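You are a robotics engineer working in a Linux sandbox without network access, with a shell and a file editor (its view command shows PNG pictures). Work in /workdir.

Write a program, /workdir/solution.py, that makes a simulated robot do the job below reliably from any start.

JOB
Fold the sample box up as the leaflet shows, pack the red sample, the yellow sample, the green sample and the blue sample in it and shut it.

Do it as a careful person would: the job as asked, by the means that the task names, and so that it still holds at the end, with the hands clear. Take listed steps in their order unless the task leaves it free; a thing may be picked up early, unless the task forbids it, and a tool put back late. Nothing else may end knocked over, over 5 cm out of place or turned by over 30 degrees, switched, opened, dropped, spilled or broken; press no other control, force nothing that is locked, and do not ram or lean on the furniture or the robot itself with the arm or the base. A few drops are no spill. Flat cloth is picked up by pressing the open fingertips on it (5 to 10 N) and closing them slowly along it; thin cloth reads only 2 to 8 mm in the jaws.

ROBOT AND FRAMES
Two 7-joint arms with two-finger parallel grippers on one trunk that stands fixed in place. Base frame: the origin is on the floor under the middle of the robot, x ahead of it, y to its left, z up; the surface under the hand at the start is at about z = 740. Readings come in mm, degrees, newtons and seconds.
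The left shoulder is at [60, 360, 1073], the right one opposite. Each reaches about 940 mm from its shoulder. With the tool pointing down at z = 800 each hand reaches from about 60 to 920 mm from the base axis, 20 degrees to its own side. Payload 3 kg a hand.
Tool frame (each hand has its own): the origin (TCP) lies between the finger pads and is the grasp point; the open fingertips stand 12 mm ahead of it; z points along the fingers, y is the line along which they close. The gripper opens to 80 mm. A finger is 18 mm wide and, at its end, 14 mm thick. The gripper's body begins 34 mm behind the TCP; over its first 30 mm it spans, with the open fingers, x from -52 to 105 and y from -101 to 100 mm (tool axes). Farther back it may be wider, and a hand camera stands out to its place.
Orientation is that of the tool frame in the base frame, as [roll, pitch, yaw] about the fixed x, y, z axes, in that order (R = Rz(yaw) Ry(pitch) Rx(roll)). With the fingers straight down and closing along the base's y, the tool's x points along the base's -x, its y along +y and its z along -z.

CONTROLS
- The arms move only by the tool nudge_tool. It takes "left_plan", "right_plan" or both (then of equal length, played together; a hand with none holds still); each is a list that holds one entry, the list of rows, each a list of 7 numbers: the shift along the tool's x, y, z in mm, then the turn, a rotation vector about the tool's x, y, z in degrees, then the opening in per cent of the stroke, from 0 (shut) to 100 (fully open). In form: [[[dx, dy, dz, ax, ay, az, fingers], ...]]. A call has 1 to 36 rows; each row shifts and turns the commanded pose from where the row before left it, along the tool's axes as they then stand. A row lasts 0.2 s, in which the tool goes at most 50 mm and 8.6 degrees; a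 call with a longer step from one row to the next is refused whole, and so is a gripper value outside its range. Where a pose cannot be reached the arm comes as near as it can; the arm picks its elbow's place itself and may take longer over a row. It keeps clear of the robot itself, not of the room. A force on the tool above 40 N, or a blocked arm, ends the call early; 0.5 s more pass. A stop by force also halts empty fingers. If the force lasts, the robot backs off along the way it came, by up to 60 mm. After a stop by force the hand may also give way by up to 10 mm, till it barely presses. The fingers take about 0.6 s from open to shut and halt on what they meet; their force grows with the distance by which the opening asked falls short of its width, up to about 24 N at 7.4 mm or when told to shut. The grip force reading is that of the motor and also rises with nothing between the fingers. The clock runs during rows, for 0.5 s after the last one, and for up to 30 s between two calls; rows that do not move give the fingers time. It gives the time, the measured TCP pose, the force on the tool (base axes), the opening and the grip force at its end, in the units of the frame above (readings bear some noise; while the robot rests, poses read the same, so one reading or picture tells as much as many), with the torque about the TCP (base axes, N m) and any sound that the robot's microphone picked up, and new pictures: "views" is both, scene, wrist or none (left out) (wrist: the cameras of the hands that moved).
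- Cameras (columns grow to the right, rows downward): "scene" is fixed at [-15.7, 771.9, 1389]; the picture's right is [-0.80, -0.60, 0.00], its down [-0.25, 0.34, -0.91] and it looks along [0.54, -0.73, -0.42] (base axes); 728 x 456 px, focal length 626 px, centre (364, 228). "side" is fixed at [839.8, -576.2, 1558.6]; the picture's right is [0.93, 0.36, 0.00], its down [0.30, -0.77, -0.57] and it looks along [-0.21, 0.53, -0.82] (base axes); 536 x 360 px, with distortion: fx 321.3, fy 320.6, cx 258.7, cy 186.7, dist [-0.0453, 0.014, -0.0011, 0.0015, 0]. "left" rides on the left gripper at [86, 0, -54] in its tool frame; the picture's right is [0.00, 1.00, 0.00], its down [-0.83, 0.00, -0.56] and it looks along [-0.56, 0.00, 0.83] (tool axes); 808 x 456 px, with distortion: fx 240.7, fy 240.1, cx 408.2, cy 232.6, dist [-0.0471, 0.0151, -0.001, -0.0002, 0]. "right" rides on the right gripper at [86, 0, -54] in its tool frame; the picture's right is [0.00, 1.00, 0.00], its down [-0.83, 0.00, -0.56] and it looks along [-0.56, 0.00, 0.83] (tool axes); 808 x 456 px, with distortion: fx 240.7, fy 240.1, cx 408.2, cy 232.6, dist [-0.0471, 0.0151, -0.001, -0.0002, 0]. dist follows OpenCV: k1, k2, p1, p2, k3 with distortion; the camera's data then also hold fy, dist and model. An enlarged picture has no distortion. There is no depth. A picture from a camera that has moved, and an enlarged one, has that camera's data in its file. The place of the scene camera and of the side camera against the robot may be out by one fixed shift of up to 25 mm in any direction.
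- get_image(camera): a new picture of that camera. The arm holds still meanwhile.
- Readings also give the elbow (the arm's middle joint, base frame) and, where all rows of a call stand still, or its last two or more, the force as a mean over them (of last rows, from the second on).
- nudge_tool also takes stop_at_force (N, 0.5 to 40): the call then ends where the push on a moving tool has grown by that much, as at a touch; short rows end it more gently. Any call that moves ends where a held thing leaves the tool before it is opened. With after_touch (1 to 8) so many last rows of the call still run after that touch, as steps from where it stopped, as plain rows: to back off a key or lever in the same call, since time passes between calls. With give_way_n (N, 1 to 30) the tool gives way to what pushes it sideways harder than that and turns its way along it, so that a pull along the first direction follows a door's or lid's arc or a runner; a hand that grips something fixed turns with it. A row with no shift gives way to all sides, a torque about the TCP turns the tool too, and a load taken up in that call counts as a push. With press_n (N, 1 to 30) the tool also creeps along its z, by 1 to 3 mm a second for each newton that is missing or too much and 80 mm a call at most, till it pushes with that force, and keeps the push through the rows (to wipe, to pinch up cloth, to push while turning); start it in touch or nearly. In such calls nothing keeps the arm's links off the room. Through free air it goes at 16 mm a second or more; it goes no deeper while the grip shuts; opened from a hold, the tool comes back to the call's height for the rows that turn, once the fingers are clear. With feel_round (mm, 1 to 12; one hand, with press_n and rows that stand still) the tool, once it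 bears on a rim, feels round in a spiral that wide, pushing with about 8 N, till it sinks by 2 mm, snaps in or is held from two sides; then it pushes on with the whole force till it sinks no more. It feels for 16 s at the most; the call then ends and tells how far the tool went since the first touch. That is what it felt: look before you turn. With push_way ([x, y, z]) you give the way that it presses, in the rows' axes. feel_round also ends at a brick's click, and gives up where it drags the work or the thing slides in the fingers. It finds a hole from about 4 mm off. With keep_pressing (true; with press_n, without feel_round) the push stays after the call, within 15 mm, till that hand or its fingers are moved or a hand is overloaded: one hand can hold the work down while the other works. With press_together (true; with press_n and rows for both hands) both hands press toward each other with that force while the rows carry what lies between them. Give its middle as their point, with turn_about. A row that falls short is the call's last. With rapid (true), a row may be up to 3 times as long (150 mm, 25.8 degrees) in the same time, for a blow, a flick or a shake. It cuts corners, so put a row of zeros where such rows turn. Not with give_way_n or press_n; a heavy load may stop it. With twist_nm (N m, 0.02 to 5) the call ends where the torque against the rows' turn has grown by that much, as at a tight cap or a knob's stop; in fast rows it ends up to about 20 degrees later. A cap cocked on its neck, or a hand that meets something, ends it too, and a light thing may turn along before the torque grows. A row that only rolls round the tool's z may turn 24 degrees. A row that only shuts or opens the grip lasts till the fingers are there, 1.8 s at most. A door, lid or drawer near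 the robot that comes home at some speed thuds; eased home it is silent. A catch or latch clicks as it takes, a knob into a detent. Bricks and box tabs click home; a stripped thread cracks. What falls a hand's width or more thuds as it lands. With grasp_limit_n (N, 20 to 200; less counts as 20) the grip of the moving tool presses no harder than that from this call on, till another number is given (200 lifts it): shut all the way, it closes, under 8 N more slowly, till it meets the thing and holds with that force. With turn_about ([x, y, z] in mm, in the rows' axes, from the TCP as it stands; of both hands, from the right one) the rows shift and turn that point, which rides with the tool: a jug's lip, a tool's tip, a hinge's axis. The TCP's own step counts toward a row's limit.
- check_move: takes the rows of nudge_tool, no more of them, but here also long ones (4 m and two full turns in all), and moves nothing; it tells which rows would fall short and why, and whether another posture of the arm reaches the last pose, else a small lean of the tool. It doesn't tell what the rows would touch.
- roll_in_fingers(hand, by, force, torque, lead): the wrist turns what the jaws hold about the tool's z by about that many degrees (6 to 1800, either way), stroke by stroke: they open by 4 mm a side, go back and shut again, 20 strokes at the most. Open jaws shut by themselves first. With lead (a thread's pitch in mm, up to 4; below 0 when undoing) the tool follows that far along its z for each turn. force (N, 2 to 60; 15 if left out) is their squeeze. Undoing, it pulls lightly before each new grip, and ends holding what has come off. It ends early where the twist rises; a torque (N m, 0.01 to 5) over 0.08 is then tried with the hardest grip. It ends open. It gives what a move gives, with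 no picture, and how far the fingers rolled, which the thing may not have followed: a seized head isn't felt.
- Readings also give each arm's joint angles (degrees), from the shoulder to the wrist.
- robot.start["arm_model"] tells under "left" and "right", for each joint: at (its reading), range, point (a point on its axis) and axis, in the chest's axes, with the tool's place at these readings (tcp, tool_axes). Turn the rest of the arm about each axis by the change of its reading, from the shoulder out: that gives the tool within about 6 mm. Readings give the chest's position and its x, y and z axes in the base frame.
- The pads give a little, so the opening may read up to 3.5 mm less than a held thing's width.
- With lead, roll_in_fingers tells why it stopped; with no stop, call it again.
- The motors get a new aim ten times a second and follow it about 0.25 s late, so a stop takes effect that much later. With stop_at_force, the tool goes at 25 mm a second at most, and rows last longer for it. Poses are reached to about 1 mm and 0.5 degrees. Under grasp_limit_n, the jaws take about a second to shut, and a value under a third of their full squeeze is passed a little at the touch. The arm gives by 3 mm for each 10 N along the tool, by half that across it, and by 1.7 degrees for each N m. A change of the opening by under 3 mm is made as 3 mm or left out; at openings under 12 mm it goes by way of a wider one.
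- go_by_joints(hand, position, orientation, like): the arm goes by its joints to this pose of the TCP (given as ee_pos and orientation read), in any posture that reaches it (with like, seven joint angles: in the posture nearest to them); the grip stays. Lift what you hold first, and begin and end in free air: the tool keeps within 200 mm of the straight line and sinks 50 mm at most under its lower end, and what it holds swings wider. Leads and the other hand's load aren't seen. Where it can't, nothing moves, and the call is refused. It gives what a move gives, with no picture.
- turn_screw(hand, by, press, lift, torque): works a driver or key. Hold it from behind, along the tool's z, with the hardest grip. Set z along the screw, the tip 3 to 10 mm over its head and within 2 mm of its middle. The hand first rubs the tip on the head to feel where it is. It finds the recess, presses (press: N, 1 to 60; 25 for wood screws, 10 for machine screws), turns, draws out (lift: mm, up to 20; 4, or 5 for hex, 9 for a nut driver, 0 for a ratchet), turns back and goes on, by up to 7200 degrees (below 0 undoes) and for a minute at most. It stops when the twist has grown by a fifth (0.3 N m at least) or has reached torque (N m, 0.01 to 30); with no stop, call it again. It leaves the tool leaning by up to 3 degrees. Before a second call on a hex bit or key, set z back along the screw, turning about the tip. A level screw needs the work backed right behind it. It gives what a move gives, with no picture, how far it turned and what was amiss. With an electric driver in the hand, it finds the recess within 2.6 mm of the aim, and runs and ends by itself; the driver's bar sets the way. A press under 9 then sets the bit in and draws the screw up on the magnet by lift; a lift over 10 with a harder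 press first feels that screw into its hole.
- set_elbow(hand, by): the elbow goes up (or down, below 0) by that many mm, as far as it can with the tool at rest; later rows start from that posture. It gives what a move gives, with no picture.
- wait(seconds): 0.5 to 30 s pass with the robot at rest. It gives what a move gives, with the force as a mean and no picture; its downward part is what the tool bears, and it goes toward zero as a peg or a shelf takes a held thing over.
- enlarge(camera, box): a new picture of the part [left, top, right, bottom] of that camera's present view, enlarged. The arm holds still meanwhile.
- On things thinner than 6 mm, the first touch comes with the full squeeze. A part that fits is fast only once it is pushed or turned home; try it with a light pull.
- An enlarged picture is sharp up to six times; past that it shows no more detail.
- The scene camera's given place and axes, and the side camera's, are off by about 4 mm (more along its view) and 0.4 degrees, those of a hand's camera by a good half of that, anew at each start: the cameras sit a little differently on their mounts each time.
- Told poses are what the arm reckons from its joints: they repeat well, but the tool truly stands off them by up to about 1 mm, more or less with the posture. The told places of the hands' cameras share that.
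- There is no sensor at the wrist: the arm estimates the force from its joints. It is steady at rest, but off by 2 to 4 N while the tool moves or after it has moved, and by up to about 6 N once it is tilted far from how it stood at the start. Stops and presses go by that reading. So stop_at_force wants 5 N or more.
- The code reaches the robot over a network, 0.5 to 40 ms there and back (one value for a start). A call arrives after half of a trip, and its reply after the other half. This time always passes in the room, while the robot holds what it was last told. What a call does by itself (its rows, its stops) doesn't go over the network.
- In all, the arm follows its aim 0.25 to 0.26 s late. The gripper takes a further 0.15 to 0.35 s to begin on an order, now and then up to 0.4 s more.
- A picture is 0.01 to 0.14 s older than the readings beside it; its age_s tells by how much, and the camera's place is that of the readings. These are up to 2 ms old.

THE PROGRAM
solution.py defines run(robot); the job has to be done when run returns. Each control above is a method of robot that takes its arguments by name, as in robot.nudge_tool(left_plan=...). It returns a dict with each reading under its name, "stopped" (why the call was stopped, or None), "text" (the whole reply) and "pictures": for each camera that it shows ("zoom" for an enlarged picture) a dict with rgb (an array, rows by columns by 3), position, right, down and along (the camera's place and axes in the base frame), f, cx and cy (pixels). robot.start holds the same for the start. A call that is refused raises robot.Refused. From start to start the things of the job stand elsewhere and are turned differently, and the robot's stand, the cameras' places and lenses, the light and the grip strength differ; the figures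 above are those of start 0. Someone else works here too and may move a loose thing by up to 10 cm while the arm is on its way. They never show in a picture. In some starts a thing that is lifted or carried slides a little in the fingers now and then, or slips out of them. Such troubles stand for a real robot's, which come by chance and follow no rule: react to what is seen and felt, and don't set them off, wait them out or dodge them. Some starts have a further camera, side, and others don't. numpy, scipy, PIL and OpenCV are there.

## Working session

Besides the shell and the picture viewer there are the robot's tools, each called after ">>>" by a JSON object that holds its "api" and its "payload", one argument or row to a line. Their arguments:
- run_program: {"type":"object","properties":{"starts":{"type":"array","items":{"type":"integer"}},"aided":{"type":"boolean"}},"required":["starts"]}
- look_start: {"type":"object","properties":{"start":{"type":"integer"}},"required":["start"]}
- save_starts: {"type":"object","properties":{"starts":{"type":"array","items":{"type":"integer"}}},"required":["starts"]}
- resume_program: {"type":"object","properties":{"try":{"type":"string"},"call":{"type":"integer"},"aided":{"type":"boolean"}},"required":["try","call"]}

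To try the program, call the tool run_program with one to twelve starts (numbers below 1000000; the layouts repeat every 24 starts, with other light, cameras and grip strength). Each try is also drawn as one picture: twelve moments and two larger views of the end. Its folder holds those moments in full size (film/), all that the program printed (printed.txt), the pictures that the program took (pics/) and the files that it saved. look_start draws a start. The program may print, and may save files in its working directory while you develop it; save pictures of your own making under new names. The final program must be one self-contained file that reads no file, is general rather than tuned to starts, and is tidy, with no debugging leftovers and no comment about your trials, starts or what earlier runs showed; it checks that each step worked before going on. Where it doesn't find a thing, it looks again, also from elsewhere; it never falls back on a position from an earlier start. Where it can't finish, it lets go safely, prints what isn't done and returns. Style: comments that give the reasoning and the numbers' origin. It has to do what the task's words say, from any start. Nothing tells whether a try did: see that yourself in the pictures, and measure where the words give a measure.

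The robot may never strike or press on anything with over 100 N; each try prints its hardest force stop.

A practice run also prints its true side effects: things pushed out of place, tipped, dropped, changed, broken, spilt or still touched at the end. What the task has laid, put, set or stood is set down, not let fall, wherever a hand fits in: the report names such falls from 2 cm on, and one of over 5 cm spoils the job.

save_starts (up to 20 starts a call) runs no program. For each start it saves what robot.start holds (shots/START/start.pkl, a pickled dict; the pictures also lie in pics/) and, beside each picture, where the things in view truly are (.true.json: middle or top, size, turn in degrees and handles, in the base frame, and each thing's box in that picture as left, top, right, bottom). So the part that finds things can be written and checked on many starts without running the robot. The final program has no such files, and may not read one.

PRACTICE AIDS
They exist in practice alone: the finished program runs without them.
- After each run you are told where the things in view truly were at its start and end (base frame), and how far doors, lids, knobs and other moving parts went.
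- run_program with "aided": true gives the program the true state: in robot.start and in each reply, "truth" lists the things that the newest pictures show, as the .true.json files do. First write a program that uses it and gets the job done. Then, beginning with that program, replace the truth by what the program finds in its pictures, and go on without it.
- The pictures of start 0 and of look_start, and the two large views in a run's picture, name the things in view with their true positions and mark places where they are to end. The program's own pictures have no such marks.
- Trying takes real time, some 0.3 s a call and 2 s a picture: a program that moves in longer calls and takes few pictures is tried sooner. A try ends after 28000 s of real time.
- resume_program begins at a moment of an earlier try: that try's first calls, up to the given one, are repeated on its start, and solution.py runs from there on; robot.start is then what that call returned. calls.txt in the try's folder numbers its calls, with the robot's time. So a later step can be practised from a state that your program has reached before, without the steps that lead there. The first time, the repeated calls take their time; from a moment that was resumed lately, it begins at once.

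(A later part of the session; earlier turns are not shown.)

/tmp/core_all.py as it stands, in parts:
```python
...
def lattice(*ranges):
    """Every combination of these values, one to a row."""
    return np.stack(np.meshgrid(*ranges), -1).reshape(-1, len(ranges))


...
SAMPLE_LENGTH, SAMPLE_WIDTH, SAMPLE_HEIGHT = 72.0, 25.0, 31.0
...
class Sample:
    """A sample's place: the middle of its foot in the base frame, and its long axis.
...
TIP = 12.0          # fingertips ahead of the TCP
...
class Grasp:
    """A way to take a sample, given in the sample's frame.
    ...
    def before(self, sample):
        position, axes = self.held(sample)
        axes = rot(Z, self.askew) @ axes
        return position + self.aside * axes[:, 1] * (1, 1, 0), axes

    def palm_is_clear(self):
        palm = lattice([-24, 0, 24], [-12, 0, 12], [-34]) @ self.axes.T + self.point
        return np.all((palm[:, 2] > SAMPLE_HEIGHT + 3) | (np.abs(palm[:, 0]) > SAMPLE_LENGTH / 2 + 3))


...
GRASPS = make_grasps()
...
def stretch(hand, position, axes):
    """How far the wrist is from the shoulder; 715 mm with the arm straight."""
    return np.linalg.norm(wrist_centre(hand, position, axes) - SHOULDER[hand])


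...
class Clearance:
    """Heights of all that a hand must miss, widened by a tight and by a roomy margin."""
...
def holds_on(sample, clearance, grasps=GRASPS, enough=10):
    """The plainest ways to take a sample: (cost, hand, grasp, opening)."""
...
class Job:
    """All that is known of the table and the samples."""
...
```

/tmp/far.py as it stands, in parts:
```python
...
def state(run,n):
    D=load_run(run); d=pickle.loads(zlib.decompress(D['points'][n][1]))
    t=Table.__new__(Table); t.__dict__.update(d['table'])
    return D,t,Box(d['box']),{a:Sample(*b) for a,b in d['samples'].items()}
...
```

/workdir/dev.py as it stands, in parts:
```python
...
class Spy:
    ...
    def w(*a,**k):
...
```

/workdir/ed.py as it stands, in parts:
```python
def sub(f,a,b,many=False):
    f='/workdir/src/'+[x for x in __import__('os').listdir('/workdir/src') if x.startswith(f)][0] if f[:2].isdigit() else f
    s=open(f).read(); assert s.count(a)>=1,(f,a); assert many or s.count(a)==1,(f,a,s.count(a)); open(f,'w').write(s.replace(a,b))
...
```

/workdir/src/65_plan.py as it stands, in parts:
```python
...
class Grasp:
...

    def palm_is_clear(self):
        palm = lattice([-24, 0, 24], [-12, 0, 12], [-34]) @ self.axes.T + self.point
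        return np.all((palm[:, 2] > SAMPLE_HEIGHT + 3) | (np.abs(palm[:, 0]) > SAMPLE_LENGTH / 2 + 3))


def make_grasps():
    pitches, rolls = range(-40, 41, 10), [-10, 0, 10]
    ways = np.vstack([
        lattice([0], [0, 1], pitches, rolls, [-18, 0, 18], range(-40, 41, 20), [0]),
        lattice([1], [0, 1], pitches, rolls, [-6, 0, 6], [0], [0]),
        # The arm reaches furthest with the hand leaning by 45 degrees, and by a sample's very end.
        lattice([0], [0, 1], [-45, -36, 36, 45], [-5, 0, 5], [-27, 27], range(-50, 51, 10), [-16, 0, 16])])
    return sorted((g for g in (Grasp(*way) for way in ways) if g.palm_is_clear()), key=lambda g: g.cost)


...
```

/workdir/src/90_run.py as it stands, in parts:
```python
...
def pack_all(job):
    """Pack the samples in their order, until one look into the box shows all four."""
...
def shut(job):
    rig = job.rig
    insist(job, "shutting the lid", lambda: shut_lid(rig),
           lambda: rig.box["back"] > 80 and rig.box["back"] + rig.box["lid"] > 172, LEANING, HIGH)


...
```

```bash
cd /workdir; cat src/60_rig* src/70_look*; cat /tmp/far3.py; cat /tmp/far.py
```

```text
# ---------------------------------------------------------------------------
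# Moving the arms
#
# A waypoint is (position, axes, opening in mm) in the box frame; None keeps a part
# as it is. The two arms reckon their places up to 3 mm apart, so the right arm sets
# the frame and the left one gets an offset.
# ---------------------------------------------------------------------------

HANDS = ("left", "right")
OTHER = {"left": "right", "right": "left"}
SHOULDER = {"left": vec(60, 360, 1073), "right": vec(60, -360, 1073)}
YAW_MIDDLE = {"left": -88, "right": 68}  # the last joint turns 165 degrees either way of this
TIP = 12.0          # fingertips ahead of the TCP
FINGER = 13.2       # a fingertip's thickness
FINGER_HALF = 8.75  # half its width
STIFFNESS = 2.3     # N for each mm that the aim lies under a surface
STAY = (None, None, None)


class Slipped(Trouble):
    """What the hand carried has left it."""


def lean_and_yaw(hand, axes):
    """Split an orientation into a lean (rotation vector) and a yaw within the wrist's range."""
    back = -axes[:, 2]
    across = np.cross(Z, back)
    size = np.linalg.norm(across)
    lean = across / size * np.arctan2(size, back[2]) if size > 1e-9 else np.zeros(3)
    upright = Rotation.from_rotvec(-lean).as_matrix() @ axes @ DOWN
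    yaw = np.degrees(np.arctan2(upright[1, 0], upright[0, 0]))
    return lean, YAW_MIDDLE[hand] + wrap(yaw - YAW_MIDDLE[hand])


def rows_needed(hand, start, end, step, turn):
    (lean0, yaw0), (lean1, yaw1) = lean_and_yaw(hand, start[1]), lean_and_yaw(hand, end[1])
    angle = np.degrees(np.linalg.norm(lean1 - lean0)) + abs(yaw1 - yaw0)
    return int(max(1, np.ceil(np.linalg.norm(end[0] - start[0]) / step), np.ceil(angle / turn)))


def between(hand, start, end, count):
    """Poses from start to end; the yaw goes the way that stays within the wrist's range."""
    (lean0, yaw0), (lean1, yaw1) = lean_and_yaw(hand, start[1]), lean_and_yaw(hand, end[1])
    return [(start[0] + (end[0] - start[0]) * f,
             Rotation.from_rotvec(lean0 + (lean1 - lean0) * f).as_matrix() @ tool(yaw0 + (yaw1 - yaw0) * f),
             end[2]) for f in np.arange(1, count + 1) / count]


def as_rows(start, poses):
    return [[float(n) for n in (*(a[1].T @ (b[0] - a[0])),
                                *Rotation.from_matrix(a[1].T @ b[1]).as_rotvec(degrees=True), b[2] / 0.8)]
            for a, b in zip([start] + poses, poses)]


def tip_drop(axes):
    """From the TCP to the lowest line of the fingertips, for a hand that leans edgewise."""
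    return axes @ vec(-7.5 * np.clip(axes[2, 0] * 50, -1, 1), 0, TIP)


class Rig:
    def __init__(self, robot):
        self.robot = robot
        self.reading = robot.start
        self.box = Box({})
        self.mount = {hand: np.zeros(8) for hand in HANDS}
        self.sink = {hand: 0.0 for hand in HANDS}  # how much too high each arm reckons itself
        self.aim = {hand: (*self.told(hand), float(np.clip(self.width(hand), 0, 80))) for hand in HANDS}
        self.clicks = 0

    # -- readings --

    def note(self, reply):
        if "left_ee_pos" in reply:
            self.reading = reply
        self.clicks += sum(line.count("click") for line in reply["text"].splitlines()
                           if line.startswith("heard"))
        return reply

    def told(self, hand):
        return (vec(*self.reading[hand + "_ee_pos"]),
                Rotation.from_euler("xyz", self.reading[hand + "_orientation"], degrees=True).as_matrix())

    def offset(self, hand):
        return vec(*self.mount[hand][6:], -self.sink[hand])

    def at(self, hand):
        """The measured TCP in the box frame."""
        return self.box.from_base(self.told(hand)[0] + self.offset(hand))

    def aimed(self, hand):
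        """The commanded waypoint."""
        position, axes, opening = self.aim[hand]
        return self.box.from_base(position + self.offset(hand)), self.box.axes.T @ axes, opening

    def width(self, hand):
        return self.reading[hand + "_width"]

    def force(self, hand):
        return self.box.axes.T @ vec(*self.reading[hand + "_ft_force"])

    def local(self, position, axes, opening=None):
        """A waypoint from a pose in the base frame."""
        return self.box.from_base(position), self.box.axes.T @ axes, opening

    def view(self, hand):
        picture = self.note(self.robot.get_image(camera=hand))["pictures"][hand]
        own, other = ((self.told(h)[0] + self.offset(h), self.told(h)[1], self.width(h))
                      for h in (hand, OTHER[hand]))
        return View(picture, self.mount[hand], own, other)

    def wait(self, seconds):
        self.note(self.robot.wait(seconds=seconds))

    # -- motion --

    def sync(self, hand):
        """Count further rows from where the hand really is, which cancels its lag."""
        self.aim[hand] = (*self.told(hand), self.aim[hand][2])

    def resolve(self, hand, waypoint, last):
        position, axes, opening = waypoint
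        return (last[0] if position is None else self.box.to_base(position) - self.offset(hand),
                last[1] if axes is None else self.box.axes @ axes,
                last[2] if opening is None else float(opening))

    def paths(self, routes, step, turn):
        """One pose for each row; hands that move together reach their waypoints together."""
        paths = {hand: [self.aim[hand]] for hand in routes}
        for waypoints in zip(*routes.values()):
            ends = {h: self.resolve(h, w, paths[h][-1]) for h, w in zip(routes, waypoints)}
            count = max(rows_needed(h, paths[h][-1], ends[h], step, turn) for h in routes)
            for hand in routes:
                paths[hand] += between(hand, paths[hand][-1], ends[hand], count)
        return {hand: path[1:] for hand, path in paths.items()}

    def go_both(self, routes, step=40, turn=8, hold=0, carrying=False, **options):
        """Move through waypoints at step mm a row, then stand for hold rows.

        Returns whether a touch asked for with stop_at_force has ended the move.
        """
        paths = {h: path + path[-1:] * hold for h, path in self.paths(routes, step, turn).items()}
        resumed = 0
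        while all(paths.values()):
            plans = {h + "_plan": [as_rows(self.aim[h], path[:36])] for h, path in paths.items()}
            reply = self.note(self.robot.nudge_tool(**plans, **options))
            stopped, done = reply["stopped"], 36
            fell_short = "short by" in reply["text"]
            for hand, path in paths.items():
                self.aim[hand] = path[:36][-1]
                position, axes = self.told(hand)
                off = np.linalg.norm(position - self.aim[hand][0])
                twisted = np.degrees(Rotation.from_matrix(axes.T @ self.aim[hand][1]).magnitude())
                if stopped or fell_short or "press_n" in options:
                    self.sync(hand)
                if fell_short and not stopped and (off > 12 or twisted > 4):
                    raise Trouble(f"the {hand} hand cannot reach its place")
            if stopped and "left the tool" in stopped:
                if carrying:
                    raise Slipped(stopped)
                # Card that slides off a finger is reported like a lost load: carry on.
                resumed += 1
                row = re.search(r"row (\d+)", stopped)
                done = int(row.group(1)) - 1 if row else 0
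                if resumed > 8:
                    raise Trouble(stopped)
            elif stopped and "stop_at_force" in options and "its limit" not in stopped:
                return True
            elif stopped:
                raise Trouble(stopped)
            paths = {hand: path[done:] for hand, path in paths.items()}
        return False

    def unwind(self, hand):
        """With the upper arm upright, joints 1 and 3 share an axis and drift against each other
        from move to move, till the elbow swings in to the trunk. Turn them back."""
        joints = self.reading[hand + "_joint angles"]
        if abs(joints[0]) > 30 and abs(joints[1]) < 25:
            with suppress(self.robot.Refused):
                self.note(self.robot.go_by_joints(
                    hand=hand, position=self.reading[hand + "_ee_pos"],
                    orientation=self.reading[hand + "_orientation"],
                    like=[0, abs(joints[1]), wrap(joints[0] + joints[2]), joints[3], 0, *joints[5:]]))
                self.sync(hand)

    def elbow_out(self, hand):
        """Each forearm bulges by 85 mm toward the other; an elbow swung outward turns that away."""
        line = unit(wrist_centre(hand, *self.told(hand)) - SHOULDER[hand])
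        upper = vec(*self.reading[hand + "_elbow"]) - SHOULDER[hand]
        radius = upper - line * (upper @ line)
        swing, side = (33, 1) if hand == "left" else (20, -1)
        drop = radius[2] - np.linalg.norm(radius) * np.hypot(*line[:2]) * cos_sin(swing)[0]
        if drop > 3 and side * radius @ np.cross(Z, line) > 0:
            with suppress(self.robot.Refused):
                self.note(self.robot.set_elbow(hand=hand, by=-float(drop)))

    def reaches(self, hand, route):
        """Whether the robot says that the hand can follow this route."""
        rows = as_rows(self.aim[hand], self.paths({hand: route}, 200, 45)[hand])
        return "would fall short" not in self.robot.check_move(**{hand + "_plan": [rows]})["text"]

    def go(self, hand, *waypoints, **options):
        return self.go_both({hand: waypoints}, **options)

    def shift(self, hand, by, **options):
        return self.go(hand, (self.aimed(hand)[0] + by, None, None), **options)

    def grip(self, hand, opening, **options):
        self.go(hand, (None, None, opening), hold=3, **options)

    def rise(self, hand, height, **options):
        """Straight up, so that no finger drags over the card."""
        self.shift(hand, max(0.0, height - self.aimed(hand)[0][2]) * Z, **options)

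    def hover(self, hand, waypoint, height, **options):
        """Up, then across to stand over a waypoint."""
        here, (position, axes, opening) = self.aimed(hand)[0], waypoint
        height = max(height, position[2])
        self.go(hand, (vec(*here[:2], max(height, here[2])), None, None),
                (vec(*position[:2], height), axes, opening), **options)

    def descend(self, hand, waypoint):
        """Down onto a waypoint, feeling the last of the way: a sample may have come to lie there."""
        position, axes, opening = waypoint
        above = min(self.aimed(hand)[0][2], max(position[2] + 15, SAMPLE_HEIGHT + 2 * TIP))
        self.go(hand, (vec(*position[:2], above), axes, opening), step=25)
        self.sync(hand)
        # Meeting the table at 25 mm/s is a blow of 40 N, so the last 6 mm go slowly.
        last = sweep(lambda height: (position + height * Z, axes, opening), 7.5, 0, 5)
        if self.go(hand, *last, step=5, stop_at_force=10) and self.at(hand)[2] > position[2] + 5:
            raise Trouble(f"something lies under the {hand} hand")

    def way(self, hand, direction):
        return [float(n) for n in self.aimed(hand)[1].T @ unit(direction)]


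def let_go(rig):
    """Set down and release what is held, then lift both hands together, which keeps the arms apart."""
    for hand in HANDS:
        rig.sync(hand)
        if rig.aim[hand][2] < rig.width(hand) - 2:
            with suppress(Trouble):
                if rig.width(hand) > SAMPLE_WIDTH - 6:
                    rig.go(hand, (vec(*rig.at(hand)[:2], TIP), None, None), step=5, stop_at_force=6)
                rig.grip(hand, min(80, rig.width(hand) + (8 if rig.width(hand) > 15 else 30)))
    lift = np.clip(150 - min(rig.at(hand)[2] for hand in HANDS), 30, 140)
    for move in (vec(0, 0, lift), vec(0, 60, 0)):
        with suppress(Trouble):
            rig.go_both({hand: [(rig.aimed(hand)[0] + move * vec(1, side, 1), None, None)]
                         for hand, side in zip(HANDS, (1, -1))}, step=15)
# ---------------------------------------------------------------------------
# Looking
# ---------------------------------------------------------------------------

PLACE = {"x": 4, "y": 4, "yaw": 2}


def borne_out(box, views, which=ALL_RIMS, share=0.6, least=25):
    """A right fit finds over nine edge points in ten, a wrong place under half."""
    found, expected = support(box, views, which)
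    return expected >= least and found > share * expected


def fit_box(box, views, scans):
    """The box as these views show it, or None. scans maps doubtful creases to their ranges."""
    doubtful = rims_carried_by(scans)
    free = {**PLACE, **{name: 3 for name in box.state if name in PANELS}, **dict.fromkeys(scans, 8)}
    for search in (False, True):
        if search:
            box = relocate(box, views, 120, 120, 40)
        box = refine(box, views, PLACE, which=ALL_RIMS[~doubtful])
        fit = refine(box, views, free, (8, 5, 3, 2) if scans else (4, 3, 2))
        if not all(borne_out(fit, views, ALL_RIMS[rims_carried_by([name])], 0.93, 8) for name in scans):
            others = [refine(other, views, free, (4, 3, 2)) for other in scan_creases(box, views, scans)]
            # What was expected has a start of five points.
            fit = max([fit] + others, key=lambda trial: merit(trial, views) + 5 * (trial is fit))
        if borne_out(fit, views):
            return fit
    return None


def glance(rig, hands, scans=None):
    """Bring the box up to date from where the hands are. Returns how far it moved, or None."""
    views = [rig.view(hand) for hand in hands]
    box = fit_box(rig.box, views, scans or {})
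    if box is None:
        return None
    marks = [(0, -150, 0), (0, 150, 0)]
    moved = np.linalg.norm(box.to_base(marks) - rig.box.to_base(marks), axis=1).max()
    # Part of the box, seen from close by, can match at a wrong place: a shift has to be plain.
    if moved > 5 and not borne_out(box, views, share=0.85):
        return None
    rig.box = box
    return moved


def stand_clear(rig, hand):
    """Up and to the hand's own side, over nothing that stands tall."""
    if hand == "left" and rig.at("right")[1] > 100:  # it has reached across for a sample
        stand_clear(rig, "right")
    side = 1 if hand == "left" else -1
    rig.rise(hand, 150)
    place = vec(520, rig.box["y"] + 30 + side * 300, rig.box["z"] + 260)
    rig.hover(hand, rig.local(place, DOWN), 0)
    rig.unwind(hand)


def inspect(rig, scans=None, height=190):
    """Look the whole box over with the right hand's camera, from more sides if need be."""
    stand_clear(rig, "left")
    views = []
    for yaw in (0, 90, 180, 45):
        rig.hover("right", (vec(-20, -50, height), tool(yaw), 80), height, hold=1)
        rig.unwind("right")
        views.insert(0, rig.view("right"))
        box = fit_box(rig.box, views[:2], scans or {}) if len(views) > 1 else None
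        if box:
            rig.box = box
            return views
    raise Trouble("the box is not to be seen")


def come_over(rig, hand, waypoint, height=110):
    """Stand over a waypoint and look once more, since the box may have been moved meanwhile."""
    for _ in range(3):
        rig.hover(hand, waypoint, height, hold=1)
        moved = glance(rig, [hand])
        if moved is None or moved < 5:
            return


def hold_down(rig, hand, u, v, axes, opening=80, newtons=27, top=CARD, height=110):
    """Pin the card with the fingertips, and stay so: the arm is a spring."""
    touch = vec(u, v, top) - tip_drop(axes)
    come_over(rig, hand, (touch, axes, opening), height)
    rig.elbow_out(hand)
    rig.descend(hand, (touch + 2 * Z, axes, opening))
    unloaded = rig.force(hand)[2]
    rig.go(hand, (touch - 0.8 * newtons / STIFFNESS * Z, None, None), step=3, hold=2)
    if abs(rig.at(hand)[2] - touch[2]) > 4:
        raise Trouble(f"the {hand} hand does not find the card where it should be")
    missing = newtons - (rig.force(hand)[2] - min(unloaded, 0))
    rig.shift(hand, -np.clip(missing / STIFFNESS, 0, 6) * Z, step=2, hold=1)


def feel_height(rig, hand, u, v, axes):
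    """How much higher than reckoned the flat card lies, by a touch."""
    come_over(rig, hand, (vec(u, v, 40), axes, 80), 90)
    rig.go(hand, (vec(u, v, 40), None, None), step=25)
    if not rig.go(hand, (vec(u, v, -10), None, None), step=3, stop_at_force=7):
        raise Trouble("no table under the box")
    rig.shift(hand, -4 * Z, step=2, hold=1)
    error = rig.at(hand)[2] - TIP - CARD
    rig.rise(hand, 90)
    return error


def calibrate(rig, hand, position, yaws):
    """Views of the flat blank with the wrist turned, which part the camera's errors from its place."""
    views = []
    for yaw in yaws:
        rig.hover(hand, (position, tool(yaw), 80), position[2], hold=1)
        views.append(rig.view(hand))
    return views


def fit_camera(rig, hand, views):
    """Fit a hand's camera and the blank together; None if they do not agree in every view."""
    box = refine(rig.box, views, {"x": 10, "y": 10, "yaw": 3}, (12, 8, 5, 3, 2), [rig.mount[hand]])
    if all(borne_out(box, [view]) for view in views):
        return box
    rig.mount[hand][:] = 0
    return None


def find_blank(rig):
    """Find the flat blank, which lies in front of the right arm with its lid to the right."""
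    for x, y in ((560, -300), (560, -150), (620, -420)):
        rig.go_both({"left": [rig.local(vec(560, y + 450, 1050), DOWN, 80)],
                     "right": [rig.local(vec(x, y, 1050), DOWN, 80)]}, hold=1)
        views = [rig.view("right"), rig.view("left")]
        guess = Box({"x": x + 120, "y": y + 150, "z": rig.box["z"], "yaw": 0})
        box = relocate(guess, views[:1], 150, 280, 45)
        found, expected = support(box, views[:1], reach=5.0)
        if found > 0.6 * expected > 60:
            rig.box = box
            # Shut, the fingers hide other parts of the table than open.
            rig.go_both({hand: [(None, None, 0)] for hand in HANDS}, hold=4)
            return views + [rig.view(hand) for hand in HANDS]
    raise Trouble("the flat box is not to be seen")


def survey(rig):
    """Find the blank, the table's height and both cameras' errors. Returns the views from above."""
    rig.box = Box({"z": 740.0})  # the height given for the table, until it has been touched
    for _ in range(3):
        overview = find_blank(rig)
        stand_clear(rig, "left")
        views = calibrate(rig, "right", vec(-20, -50, 180), (0, 180, 90))
        box = fit_camera(rig, "right", views)
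        if box is None:
            continue
        rig.box = box
        rig.box = box.changed({"z": box["z"] + feel_height(rig, "right", 0, 0, tool(90))})
        rig.box = fit_camera(rig, "right", views) or rig.box
        stand_clear(rig, "right")
        box = fit_camera(rig, "left", calibrate(rig, "left", vec(-70, 150, 180), (0, -180, -90)))
        if box is not None and np.linalg.norm(rig.box.origin - box.origin) < 7:
            rig.mount["left"][6:] += (rig.box.origin - box.origin)[:2]
            return overview
    raise Trouble("the cameras' pictures of the flat box do not agree")
from far import *
D,t,box,S=state('073_start16',534); T=D['T']['yellow sample']
s=Sample((*T['centre'][:2],740),T['yaw']); c=Clearance(t,box,[]); out=[]
O=Sample((0,0,0),0)
def fingers_gap(g,op):
    p,a=g.before(O); f=lattice([-9,0,9],[-op/2,op/2,-op/2-7,op/2+7],[12,0,-10])@a.T+p
    return np.max(np.abs(f[:,:2])-(36,12.5),1).min()
for w in lattice([0],[0,1],[-45,-40,-36,36,40,45],[-10,-5,0,5,10],[-31,-27,27,31],range(-60,61,10),[-30,-24,-16,0,16,24,30]):
    g=Grasp(*w); h='left'
    p,a=g.before(s); st=stretch(h,p,a)
    if st>712: continue
    pts=arm_points(h,p,a,80); gap=(pts[:,2]-740-c.tight[cells(pts)])
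    out.append((int((gap<2).sum()),fingers_gap(g,80)<3,round(st),[int(x) for x in w],round(fingers_gap(g,80)),bool(within_reach(h,p,a)),bool(g.palm_is_clear()),pts[gap<2][:2].round().tolist()))
for o in sorted(out)[:16]: print('  ',o)
print(sum(o[0]==0 and not o[1] for o in out))
for o in [o for o in sorted(out) if not o[1] and o[0]>0 and abs(o[3][6])==16][:4]: print('  ',o)
import sys; sys.path.insert(0,'/workdir')
from core import *
import zlib
def state(run,n):
    D=load_run(run); d=pickle.loads(zlib.decompress(D['points'][n][1]))
    t=Table.__new__(Table); t.__dict__.update(d['table'])
    return D,t,Box(d['box']),{a:Sample(*b) for a,b in d['samples'].items()}
if __name__=='__main__':
    ims=[]
    for run,n,name in (('073_start4',595,'blue'),('073_start16',534,'yellow')):
        D,t,box,S=state(run,n); T=D['T'][name+' sample']
        print(run,S[name].foot,S[name].yaw,T['centre'],T['yaw'],t.edge,t.left_end,{k:(v['centre'],v.get('size')) for k,v in D['T'].items() if 'leaf' in k})
        ims.append(map_picture(t.heights,S,3)[:560,:760])
    cv2.imwrite('/tmp/a.png',np.hstack(ims))
```

```bash
cd /workdir; cat ed.py; cat > /tmp/p1.py <<'EOF'
import sys; sys.path.insert(0,'/workdir')
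from ed import *
sub('65','''    def palm_is_clear(self):
        palm = lattice([-24, 0, 24], [-12, 0, 12], [-34]) @ self.axes.T + self.point
        return np.all((palm[:, 2] > SAMPLE_HEIGHT + 3) | (np.abs(palm[:, 0]) > SAMPLE_LENGTH / 2 + 3))
''','''    def fits(self):
        """Whether the palm and the open fingers miss the sample itself."""
        palm = lattice([-24, 0, 24], [-12, 0, 12], [-34]) @ self.axes.T + self.point
        position, axes = self.before(Sample((0, 0, 0), 0))
        pads = lattice([-9, 0, 9], [-0.5, 0.5], [-10, 0, TIP]) * (1, self.openings[0], 1) @ axes.T + position
        return (np.all((palm[:, 2] > SAMPLE_HEIGHT + 3) | (np.abs(palm[:, 0]) > SAMPLE_LENGTH / 2 + 3))
                and np.all(np.max(np.abs(pads[:, :2]) - (SAMPLE_LENGTH / 2, SAMPLE_WIDTH / 2), 1) > 3))
''')
sub('65','''        lattice([0], [0, 1], [-45, -36, 36, 45], [-5, 0, 5], [-27, 27], range(-50, 51, 10), [-16, 0, 16])])
    return sorted((g for g in (Grasp(*way) for way in ways) if g.palm_is_clear()), key=lambda g: g.cost)''',
'''        lattice([0], [0, 1], [-45, -36, 36, 45], [-5, 0, 5], [-30, 30], range(-60, 61, 10), [-24, -12, 0, 12, 24])])
    return sorted((g for g in (Grasp(*way) for way in ways) if g.fits()), key=lambda g: g.cost)''')
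EOF
python3 /tmp/p1.py; cat > /tmp/far4.py <<'EOF'
from far import *
import time
print(len(GRASPS), sum(g.endwise for g in GRASPS), sum(g.packs for g in GRASPS))
from collections import Counter
print(Counter((g.endwise,abs(g.askew),abs(g.aside)) for g in GRASPS))
for run,n,name in (('073_start4',595,'blue'),('073_start16',534,'yellow')):
    D,t,box,S=state(run,n); T=D['T'][name+' sample']
    s=Sample((*T['centre'][:2],740),T['yaw'])
    for others in ([v for k,v in S.items() if k!=name],[]):
        t0=time.time(); c=Clearance(t,box,others); w=holds_on(s,c)
        print(run,len(others),round(time.time()-t0,1),[(round(a,1),h,g.point.tolist(),g.askew,g.aside,round(stretch(h,*g.before(s)))) for a,h,g,o in w[:4]])
EOF
cd /tmp && time python3 far4.py
```

```text
def sub(f,a,b,many=False):
    f='/workdir/src/'+[x for x in __import__('os').listdir('/workdir/src') if x.startswith(f)][0] if f[:2].isdigit() else f
    s=open(f).read(); assert s.count(a)>=1,(f,a); assert many or s.count(a)==1,(f,a,s.count(a)); open(f,'w').write(s.replace(a,b))
def fn(f,name,new):
    import re,os
    f='/workdir/src/'+[x for x in os.listdir('/workdir/src') if x.startswith(f)][0]
    s=open(f).read(); m=re.search(r'^( *)def '+name+r'\(',s,re.M); ind=m.group(1)
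    e=re.search(r'\n\n+(?=^ {0,%d}\S)'%len(ind),s[m.end():],re.M); end=m.end()+e.start() if e else len(s.rstrip('\n'))
    open(f,'w').write(s[:m.start()]+new.strip('\n')+s[end:])
1316 54 6
Counter({(np.int64(0), np.int64(20), np.int64(0)): 332, (np.int64(0), np.int64(0), np.int64(0)): 166, (np.int64(0), np.int64(40), np.int64(0)): 124, (np.int64(0), np.int64(10), np.int64(12)): 96, (np.int64(0), np.int64(20), np.int64(12)): 96, (np.int64(0), np.int64(30), np.int64(12)): 80, (np.int64(1), np.int64(0), np.int64(0)): 54, (np.int64(0), np.int64(10), np.int64(0)): 48, (np.int64(0), np.int64(0), np.int64(12)): 48, (np.int64(0), np.int64(30), np.int64(0)): 48, (np.int64(0), np.int64(40), np.int64(12)): 48, (np.int64(0), np.int64(50), np.int64(12)): 48, (np.int64(0), np.int64(40), np.int64(24)): 32, (np.int64(0), np.int64(60), np.int64(24)): 32, (np.int64(0), np.int64(50), np.int64(24)): 24, (np.int64(0), np.int64(0), np.int64(24)): 16, (np.int64(0), np.int64(60), np.int64(12)): 16, (np.int64(0), np.int64(10), np.int64(24)): 8})
073_start4 3 0.1 [(np.float64(14.4), 'left', [30.0, 0.0, 20.0], np.int64(-30), np.int64(-12), 696), (np.float64(15.4), 'left', [30.0, 0.0, 20.0], np.int64(-40), np.int64(-12), 695), (np.float64(16.0), 'left', [30.0, 0.0, 20.0], np.int64(-30), np.int64(0), 701), (np.float64(16.4), 'left', [30.0, 0.0, 20.0], np.int64(-50), np.int64(-12), 695)]
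073_start4 0 0.1 [(np.float64(14.4), 'left', [30.0, 0.0, 20.0], np.int64(-30), np.int64(-12), 696), (np.float64(15.4), 'left', [30.0, 0.0, 20.0], np.int64(-40), np.int64(-12), 695), (np.float64(16.0), 'left', [30.0, 0.0, 20.0], np.int64(-30), np.int64(0), 701), (np.float64(16.4), 'left', [30.0, 0.0, 20.0], np.int64(-50), np.int64(-12), 695)]
073_start16 3 0.1 []
073_start16 0 0.1 [(np.float64(23.8), 'left', [-30.0, 0.0, 20.0], np.int64(60), np.int64(24), 702)]
real	0m1.805s
user	0m1.533s
sys	0m0.378s
```

```bash
cd /workdir; cat build.py; cat dev.py; cat /tmp/e1.py; cat src/90_run*
```

```text
#!/usr/bin/env python3
"""build.py [final] [--resume RUN CALL] [--exp FILE] [--trace name=A,B ...] [-v]"""
import sys,glob,pickle,base64,py_compile
a=sys.argv[1:]
src='\n\n'.join(open(f).read().rstrip('\n')+'\n' for f in sorted(glob.glob('/workdir/src/*.py')))
src=src.replace('import Rotation\n\n\n#','import Rotation\n\n#')
if 'final' not in a:
    res=None; tr={}; ex=''
    if '--resume' in a:
        i=a.index('--resume'); P=pickle.load(open(glob.glob(f'/workdir/runs/{a[i+1]}*/data.pkl')[0],'rb'))['points']; n=int(a[i+2])
        res=(n,base64.b64encode(P[n][1]).decode()); print('resume at',n,P[n][0])
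    if '--exp' in a: ex=open(a[a.index('--exp')+1]).read()
    for x in a:
        if '=' in x: k,v=x.split('='); tr[k]=v.split(',') if v else True
    st='survey drag_blank turn_blank raise_side turn_ear lift_inner_wall raise_front roll_inner_wall press_tabs_home raise_back bend_in_air crease_on_table pack shut_lid'.split()
    src+=f'\nRESUME={res!r}\nTRACE={tr!r}\nVERBOSE={"-v" in a}\nSTAGES={st!r}\n'+open('/workdir/dev.py').read()+ex
open('/workdir/solution.py','w').write(src); py_compile.compile('/workdir/solution.py',doraise=True); print(len(src.splitlines()),'lines')

# ======================= development wrapper (not part of the program) =======================
import pickle, base64, traceback, time, zlib
np.set_printoptions(precision=1, suppress=True, linewidth=220)
SHORT={('side',-1):'NS',('side',1):'FS',('ear',-1,1):'NFE',('ear',1,1):'FFE',('ear',-1,-1):'NBE',('ear',1,-1):'FBE','front':'FW','top':'WT','inner':'IW','back':'BW','lid':'LID','flap':'FL',('wing',-1):'NW',('wing',1):'FWG'}
TRUE={'right side':'NS','left side':'FS','right front ear':'NFE','left front ear':'FFE','right back ear':'NBE','left back ear':'FBE','front wall':'FW','wall top':'WT','inner wall':'IW','back wall':'BW','lid':'LID','lid flap':'FL','right lid wing':'NW','left lid wing':'FWG'}
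class Dev:
    n=0; T={}; rig=None; looks=[]; gap=(99,); trace=False; points={}; t0=time.time(); fmax=(0,)
class Spy:
    def __init__(s,robot): s.r=robot; s.start=robot.start; s.Refused=robot.Refused; s.see(robot.start)
    def see(s,r):
        for t in r.get('truth') or []: Dev.T[t['name'].replace('sample box ','')]=dict(t,n=Dev.n)
    def __getattr__(s,name):
        def call(**k):
            if Dev.trace and name=='nudge_tool': k['views']='wrist'
            r=getattr(s.r,name)(**k)
            if name!='check_move': Dev.n+=1
            s.see(r)
            if name=='go_by_joints': print(f'  #{Dev.n} unwind',k['hand'],np.round(Dev.rig.reading[k['hand']+'_joint angles'][:3]),'->',np.round(r[k['hand']+'_joint angles'][:3]),r['stopped'] or '')
            if name=='set_elbow' and (VERBOSE or r['stopped']): print(f'  #{Dev.n} elbow',k,np.round(Dev.rig.reading[k['hand']+'_joint angles'][:5]),'->',np.round(r[k['hand']+'_joint angles'][:5]),r['stopped'] or '')
            if 'left_joint angles' in r: Dev.extra.setdefault('calls',[]).append((Dev.n,name,{k:v for k,v in r.items() if k.startswith(('left_','right_','stopped'))},'other arm' in r['text']))
            if name=='nudge_tool':
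                ex=[l for l in r['text'].split('\n') if not l.startswith(('t:','left_','right_','chest','stops so','left joints','right joints','truth','picture','hardest')) and l.strip()]
                if ex and not ('stop_at_force' in k and len(ex)==1): print(f'  #{Dev.n} TXT',[e[:170] for e in ex])
                if Dev.trace:
                    g=Dev.rig; g.reading=r; f=lambda v:','.join(f'{x:.0f}' for x in v)
                    print(f'  #{Dev.n}',*[f"{h[0]}({f(g.at(h))}) F({f(g.force(h))}) w{g.width(h):.0f}" for h in HANDS if h+'_plan' in k],true_line(Dev.trace))
            return r
        return call
def true_line(only=None):
    if 'sample box' not in Dev.T: return ''
    b=Dev.T['sample box']
    return ' '.join(f"{v}{Dev.T[k]['now']:.0f}" for k,v in TRUE.items() if k in Dev.T and Dev.T[k]['n']==Dev.n and abs(Dev.T[k]['now'])>.5 and (only is True or not only or v in only))+f" |{b['centre'][0]:.0f},{b['centre'][1]:.0f},{b['centre'][2]-741:.0f} y{wrap(b['yaw']-180):.0f} t{b['tilt']}"
def true_state():
    if 'sample box' not in Dev.T: return None
    b=Dev.T['sample box']; inv={v:k for k,v in SHORT.items()}
    return {'x':b['centre'][0],'y':b['centre'][1],'z':740.,'yaw':wrap(b['yaw']-180),**{inv[v]:Dev.T[k]['now'] for k,v in TRUE.items() if k in Dev.T}}
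def pack_view(v):
    d={k:x for k,x in v.__dict__.items() if k not in('colour','pale','hands','rgb')}; d['mount']=v.mount.copy()
    d['png']=cv2.imencode('.png',v.rgb)[1]; d['handposes']=v.handposes; return d
_View_init=View.__init__
def _vi(s,picture,mount,own,other): _View_init(s,picture,mount,own,other); s.handposes=(own,other); s.n=Dev.n
View.__init__=_vi
_fit_box=fit_box
def fit_box(box,views,scans):
    t=time.time(); r=_fit_box(box,views,scans); T=true_state()
    Dev.looks.append(dict(n=Dev.n,prior=box.state,views=[pack_view(v) for v in views],scans=scans,fit=r and r.state,truth=T))
    e=r or box; sup=support(e,views)
    line=f"#{Dev.n} look{len(views)} {'ok' if r else 'NONE'} {sup[0]}/{sup[1]} {time.time()-t:.0f}s "
    if T:
        line+=f"d({e['x']-T['x']:.1f},{e['y']-T['y']:.1f},{e['yaw']-T['yaw']:.1f}) "+' '.join(f"{SHORT[k]}{e[k]:.0f}/{T[k]:.0f}" for k in SHORT if k in T and (k in scans or abs(e[k]-T[k])>3))
    else: line+=f"({e['x']:.1f},{e['y']:.1f},{e['yaw']:.1f}) "+' '.join(f"{SHORT[k]}{e[k]:.0f}" for k in SHORT if k in scans or abs(e[k]-box[k])>3)
    if len(views)>1 or not r or VERBOSE or np.linalg.norm(e.origin-box.origin)>4: print(line)
    return r
_BODY=[block(-22,22,-100,100,-100,-34),block(-32,32,-102,102,-100,-55),block(-52,-28,-17,17,-80,-46),block(74,112,-15,15,-80,-47),block(-48,48,-48,48,-260,-100)]
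def hand_gap(a,b):
    pts=np.vstack([HAND_POINTS,finger_points(a[2])])@a[1].T+a[0]; q=(pts-b[0])@b[1]
    S=_BODY+[block(-9,9,s*b[2]/2,s*(b[2]/2+15),-34,12) for s in(-1,1)]
    return min((q@x.normals.T-x.offsets).max(1).min() for x in S)
_paths=Rig.paths
def _p(s,routes,step,turn):
    P=_paths(s,routes,step,turn); n=len(next(iter(P.values())))
    for i in range(n):
        a,b=[(q[0]+s.offset(h),q[1],q[2]) for h in HANDS for q in [P[h][i] if h in P else s.aim[h]]]
        if np.linalg.norm(a[0]-b[0])<330:
            g=min(hand_gap(a,b),hand_gap(b,a))
            if g<Dev.gap[0]: Dev.gap=(g,Dev.n+1)
    return P
Rig.paths=_p
def stage(name):
    f=globals()[name]
    def w(*a,**k):
        job=Dev.job; tag=name+str([x for x in a[1:] if isinstance(x,(int,str,tuple))] or '')
        Dev.points[Dev.n]=(tag,job_state(job)); Dev.gap=(99,); n0=Dev.n; old=Dev.trace
        if name in TRACE: Dev.trace=TRACE[name]
        print(f'>> #{Dev.n} {tag} t={job.rig.reading["t"]:.0f} real={time.time()-Dev.t0:.0f}')
        try: return f(*a,**k)
        finally:
            Dev.trace=old
            if Dev.gap[0]<12: print('   hand gap',round(Dev.gap[0]),'at',Dev.gap[1])
    globals()[name]=w
def job_state(job):
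    g=job.rig; d=dict(box=g.box.state,mount=g.mount,sink=g.sink,aim=g.aim,clicks=g.clicks)
    for k,v in job.__dict__.items():
        if k=='table' and v is not None: d[k]={a:b for a,b in v.__dict__.items() if a in('level','edge','right_end','left_end','heights')}
        elif k=='samples': d[k]={a:b and (b.foot,b.yaw,b.slope,b.roll) for a,b in v.items()}
        elif k=='work' and v is not None: d[k]=v.state
        elif k!='rig': d[k]=v
    return zlib.compress(pickle.dumps(d))
def load_state(job,blob):
    d=pickle.loads(zlib.decompress(base64.b64decode(blob))); g=job.rig
    g.box=Box(d.pop('box')); g.mount=d.pop('mount'); g.sink=d.pop('sink'); g.aim=d.pop('aim'); g.clicks=d.pop('clicks')
    for k,v in d.items():
        if k=='table' and v is not None: job.table=Table.__new__(Table); job.table.__dict__.update(v)
        elif k=='samples': job.samples={a:b and Sample(*b) for a,b in v.items()}
        elif k=='work' and v is not None: job.work=Box(v)
        else: setattr(job,k,v)
for _n in STAGES:
    if _n in globals(): stage(_n)
_Job_init=Job.__init__
def _ji(s,robot):
    _Job_init(s,robot); Dev.job=s; Dev.rig=s.rig
    if RESUME: load_state(s,RESUME[1]); Dev.n=RESUME[0]
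Job.__init__=_ji
_run=run
def run(robot):
    Dev.n=0; Dev.T={}; Dev.looks=[]; Dev.points={}; Dev.t0=time.time(); Dev.extra={}
    try: (globals().get('experiment') or _run)(Spy(robot))
    except Exception: print(traceback.format_exc()[-900:])
    finally:
        print('END',Dev.n,true_line(),f'real={time.time()-Dev.t0:.0f}')
        pickle.dump(dict(looks=Dev.looks,points=Dev.points,extra=Dev.extra,T=Dev.T),open('data.pkl','wb'))
        print('\n'*4000)
_see=Job.see
def _s(job,name,views,near=None):
    t=time.time(); ok=_see(job,name,views,near); T=Dev.T.get(name+' sample'); s=job.samples.get(name)
    Dev.extra.setdefault('sees',[]).append(dict(n=Dev.n,name=name,views=[pack_view(v) for v in views],box=job.rig.box.state,ok=ok,fit=s and (s.foot,s.yaw),truth=T))
    if ok and (s.roll or s.slope or (T and T['tilt']>10)) and views[0].pose()[0][2]<1200 and np.linalg.norm(s.foot-views[0].pose()[0])<450: print(f'#{Dev.n} see{len(views)} {name}',s.foot+MIDDLE,f'yaw{s.yaw:.0f} slope{s.slope:.0f} roll{wrap(s.roll):.0f}',T and (T['centre'],T['yaw'],T['tilt']))
    elif len(views)==2 and near is not None and (not ok or not T or np.linalg.norm(s.foot[:2]-T['centre'][:2])<25): pass
    elif not ok: print(f'#{Dev.n} see {name} NONE')
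    elif T:
        d=s.foot[:2]-T['centre'][:2]; a=wrap(s.yaw-T['yaw'],180)
        if VERBOSE or np.linalg.norm(d)>5 or abs(a)>6: print(f"#{Dev.n} see {name} d({d[0]:.1f},{d[1]:.1f},{a:.0f}) tilt{T.get('tilt')} {time.time()-t:.0f}s")
    elif VERBOSE: print(f'#{Dev.n} see {name}',s.foot,round(s.yaw))
    return ok
Job.see=_s
_carry=carry
def carry(job,name,plan):
    h,g,o,t=plan; s=job.samples[name]
    print(f"   {h} cost{g.cost:.0f}{' E' if g.size>50 else ''} askew{g.askew} aside{g.aside} lean{np.degrees(np.arccos(-g.axes[2,2])):.0f} open{o} ({s.foot[0]:.0f},{s.foot[1]:.0f})->({t.foot[0]:.0f},{t.foot[1]:.0f},{t.yaw:.0f})")
    r=_carry(job,name,plan); T=Dev.T.get(name+' sample')
    if T: print('   off',np.array(T['centre'])-t.foot,round(wrap(T['yaw']-t.yaw,180)),'tilt',T.get('tilt'),true_line(['BW']))
    return r
_mh=Table.map_heights
def _m(s,samples):
    _mh(s,samples); Dev.extra['table']=dict(views=[pack_view(v) for v in s.views],box=Dev.rig.box.state,heights=s.heights,samples={k:(v.foot,v.yaw) for k,v in Dev.job.samples.items()})
    print(f'   edge{s.edge:.0f} ends {s.right_end:.0f} {s.left_end:.0f}')
Table.map_heights=_m
def experiment(robot):
    job=Job(robot); rig=job.rig
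    fold_lid(job); pack_all(job); shut(job)
# ---------------------------------------------------------------------------
# The job
# ---------------------------------------------------------------------------

def get_ready(job):
    """Find everything, make room and slide the blank to where both arms can work on it."""
    rig = job.rig
    overview = survey(rig)
    job.table = Table(overview, rig.box)
    for name in HUES:
        if not job.see(name, overview):
            search(job, name)
    job.table.map_heights(job.samples.values())
    job.work = choose_work_place(job.table, rig.box, job.samples.values())
    clear_the_way(job)
    slide_blank(job)
    stand_clear(rig, "right")
    rig.sink["left"] += feel_height(rig, "left", 0, 95, tool(-90))


def pack_all(job):
    """Pack the samples in their order, until one look into the box shows all four."""
    for _ in range(3):
        for name in HUES:
            pack(job, name)
        views = inspect(job.rig, LEANING, HIGH)
        for name in HUES:
            if not job.see(name, views):
                search(job, name)
        if all(job.is_packed(name) for name in HUES):
            return
    raise Trouble("the samples do not all stay in the box")


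def shut(job):
    rig = job.rig
    insist(job, "shutting the lid", lambda: shut_lid(rig),
           lambda: rig.box["back"] > 80 and rig.box["back"] + rig.box["lid"] > 172, LEANING, HIGH)


def run(robot):
    job = Job(robot)
    steps = [("finding the things", lambda: get_ready(job)),
             ("folding the tray", lambda: fold_tray(job)),
             ("folding the lid", lambda: fold_lid(job)),
             ("packing the samples", lambda: pack_all(job)),
             ("shutting the lid", lambda: shut(job))]
    while steps:
        try:
            steps[0][1]()
        except Exception as trouble:  # whatever the cause, the hands have to let go
            print(f"Stopped at: {trouble}. Not done: {', '.join(what for what, _ in steps)}.")
            let_go(job.rig)
            return
        del steps[0]
    print("The box is folded, packed and shut.")
```

```bash
cd /workdir; cat > /tmp/e3.py <<'EOF'
def experiment(robot):
    job=Job(robot); rig=job.rig
    pack_all(job); shut(job)
EOF
./build.py --exp /tmp/e3.py --resume 073_start16 534; cat last.sh; cat all.sh
```

```text
resume at 534 pack['yellow']
2341 lines
#!/bin/bash
d=$(ls -d runs/* | sort -V | tail -1); echo $d; grep -v '^\s*$' $d/printed.txt | cut -c1-${1:-230}
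#!/bin/bash
# prints the printed.txt of all starts of the newest run
n=$(ls -d runs/* | sort -V | tail -1 | sed 's/_start.*//')
for d in $(ls -d ${n}_start* | sort -V); do echo "== $d"; grep -v '^\s*$' $d/printed.txt | grep -v "TXT \['hardest" | grep -E "${2:-.}" | cut -c1-${1:-200}; done
```

>>> {"api": "resume_program", "payload": {
  "try": "073_start16",
  "call": 534,
  "aided": true
}}

```text
start 16: the program ran to its end; ended at 1430 s after 164 calls; force stops 1, the hardest at 40 N; side effects: none; picture: runs/075_start16/film.png
truly, at the start (base frame, mm): sample box middle [714.0, -124.0, 741.0], turned -179.0 degrees; red sample middle [554.0, 130.0, 755.0], turned -1.0 degrees; sample box inside top [714.0, -125.0, 743.0], turned -179.0 degrees; yellow sample middle [894.0, 58.0, 755.0], turned -73.0 degrees; green sample middle [542.0, 24.0, 755.0], turned 91.0 degrees; blue sample middle [835.0, 68.0, 755.0], turned 79.0 degrees; piston needle middle [397.0, 210.0, 772.0], turned 90.0 degrees; sample box right back ear middle [603.0, -220.0, 741.0], turned to 0.0 degrees (shut 90.0, open 0.0); sample box right lid wing middle [615.0, -312.0, 741.0], turned to 0.0 degrees (shut 90.0, open 0.0); piston needle middle [397.0, 260.0, 772.0], turned 90.0 degrees; sample box right side middle [600.0, -126.0, 741.0], turned to 0.0 degrees (shut 90.0, open 0.0); piston needle middle [397.0, 310.0, 772.0], turned 90.0 degrees; valve spring middle [349.0, 210.0, 760.0], turned 90.0 degrees; valve spring middle [349.0, 260.0, 760.0], turned 90.0 degrees; needle stand middle [373.0, 260.0, 757.0], turned -90.0 degrees; sample box back wall middle [716.0, -218.0, 741.0], turned to -0.0 degrees (shut 90.0, open 0.0)
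truly, at the end (base frame, mm): sample box middle [597.0, -250.0, 741.0], turned 180.0 degrees; red sample middle [637.0, -287.0, 758.0], turned 7.0 degrees; sample box inside top [597.0, -252.0, 743.0], turned 180.0 degrees; yellow sample middle [640.0, -230.0, 758.0], turned 0.0 degrees; green sample middle [560.0, -273.0, 758.0], turned 0.0 degrees; blue sample middle [561.0, -228.0, 758.0], turned 0.0 degrees; sample box lid middle [597.0, -257.0, 785.0], turned to 94.1 degrees (shut 90.0, open 0.0); sample box back wall middle [597.0, -323.0, 764.0], turned to 87.4 degrees (shut 90.0, open 0.0); sample box right back ear middle [531.0, -318.0, 764.0], turned to 89.8 degrees (shut 90.0, open 0.0); sample box right lid wing middle [511.0, -255.0, 768.0], turned to 94.4 degrees (shut 90.0, open 0.0); sample box wall top middle [597.0, -182.0, 787.0], turned to 84.4 degrees (shut 90.0, open 0.0); sample box right side middle [506.0, -250.0, 764.0], turned to 90.0 degrees (shut 90.0, open 0.0); sample box left back ear middle [663.0, -319.0, 764.0], turned to 89.6 degrees (shut 90.0, open 0.0); sample box left lid wing middle [682.0, -255.0, 768.0], turned to 97.2 degrees (shut 90.0, open 0.0); sample box lid flap middle [597.0, -190.0, 765.0], turned to 85.5 degrees (shut 90.0, open 0.0); sample box inner wall middle [597.0, -185.0, 765.0], turned to 94.6 degrees (shut 90.0, open 0.0)
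truly, parts that move: sample box right back ear turns from 90 (shut) to 0 (open) degrees: 0 at the start, -45.7 to 166.2 on the way, 89.8 at the end; sample box right lid wing turns from 90 (shut) to 0 (open) degrees: 0 at the start, 0 to 159 on the way, 94.4 at the end; sample box right side turns from 90 (shut) to 0 (open) degrees: 0 at the start, 0 to 151 on the way, 90 at the end; sample box back wall turns from 90 (shut) to 0 (open) degrees: -0 at the start, -1.3 to 90.6 on the way, 87.4 at the end; sample box lid turns from 90 (shut) to 0 (open) degrees: -0 at the start, -2.1 to 94.1 on the way, 94.1 at the end; sample box right front ear turns from 90 (shut) to 0 (open) degrees: -0 at the start, -45.7 to 152.3 on the way, 89.6 at the end; sample box lid flap turns from 90 (shut) to 0 (open) degrees: 0 at the start, 0 to 126.9 on the way, 85.5 at the end; sample box left back ear turns from 90 (shut) to 0 (open) degrees: 0 at the start, -30.3 to 167.8 on the way, 89.6 at the end
```

```bash
cd /workdir; ./last.sh 220
```

```text
runs/075_start16
>> #534 pack['red'] t=1099 real=0
>> #534 pack['yellow'] t=1099 real=0
   left cost15 askew50 aside24 lean36 open80 (896,55)->(754,-13,180)
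   off [ 4.  2. 15.] 1 tilt 0  |595,-249,0 y0 t0
   right cost1 askew0 aside0 lean10 open50 (758,-13)->(636,-229,0)
   off [ 1.1 -0.1 15. ] 0 tilt 0 BW45 |595,-249,0 y0 t0
  #578 unwind left [37.  3. -6.] -> [ 2.  3. 29.] 
#582 look2 ok 384/424 7s d(0.8,-0.9,0.1) NS85/90 BW44/45 LID2/1
>> #582 pack['green'] t=1188 real=106
   right cost0 askew0 aside0 lean0 open50 (544,22)->(556,-273,0)
   off [ 3.1  1.  15. ] 0 tilt 0 BW45 |595,-249,0 y0 t0
#609 look2 ok 389/429 8s d(0.2,-0.9,0.2) NS85/90 WT88/84 BW45/45 LID2/1
>> #609 pack['blue'] t=1242 real=169
   left cost8 E askew0 aside0 lean20 open80 (837,65)->(739,17,0)
   off [-1.  3. 15.] 0 tilt 0  |595,-249,0 y0 t0
   left cost0 askew0 aside0 lean0 open50 (738,17)->(555,-229,0)
   off [ 3.9  1.1 15. ] 0 tilt 0 BW45 |595,-249,0 y0 t0
#656 look2 ok 389/429 8s d(0.7,-0.8,0.1) NS85/90 WT88/84 BW44/45 LID2/1
#662 look2 ok 388/427 8s d(0.8,-0.6,0.0) NS85/90 WT88/84 BW44/45 LID2/1
>> #662 shut_lid t=1348 real=296
#665 look1 NONE 112/234 2s d(0.8,-0.6,0.0) NS85/90 WT88/84
#693 look2 ok 259/269 0s d(-0.4,-0.8,-0.3) NS86/90 WT88/84 BW87/87 LID93/94
END 693 NS90 NBE90 FBE90 WT84 IW95 BW87 LID94 FL86 NW94 FWG97 |597,-250,0 y0 t0 real=417
```

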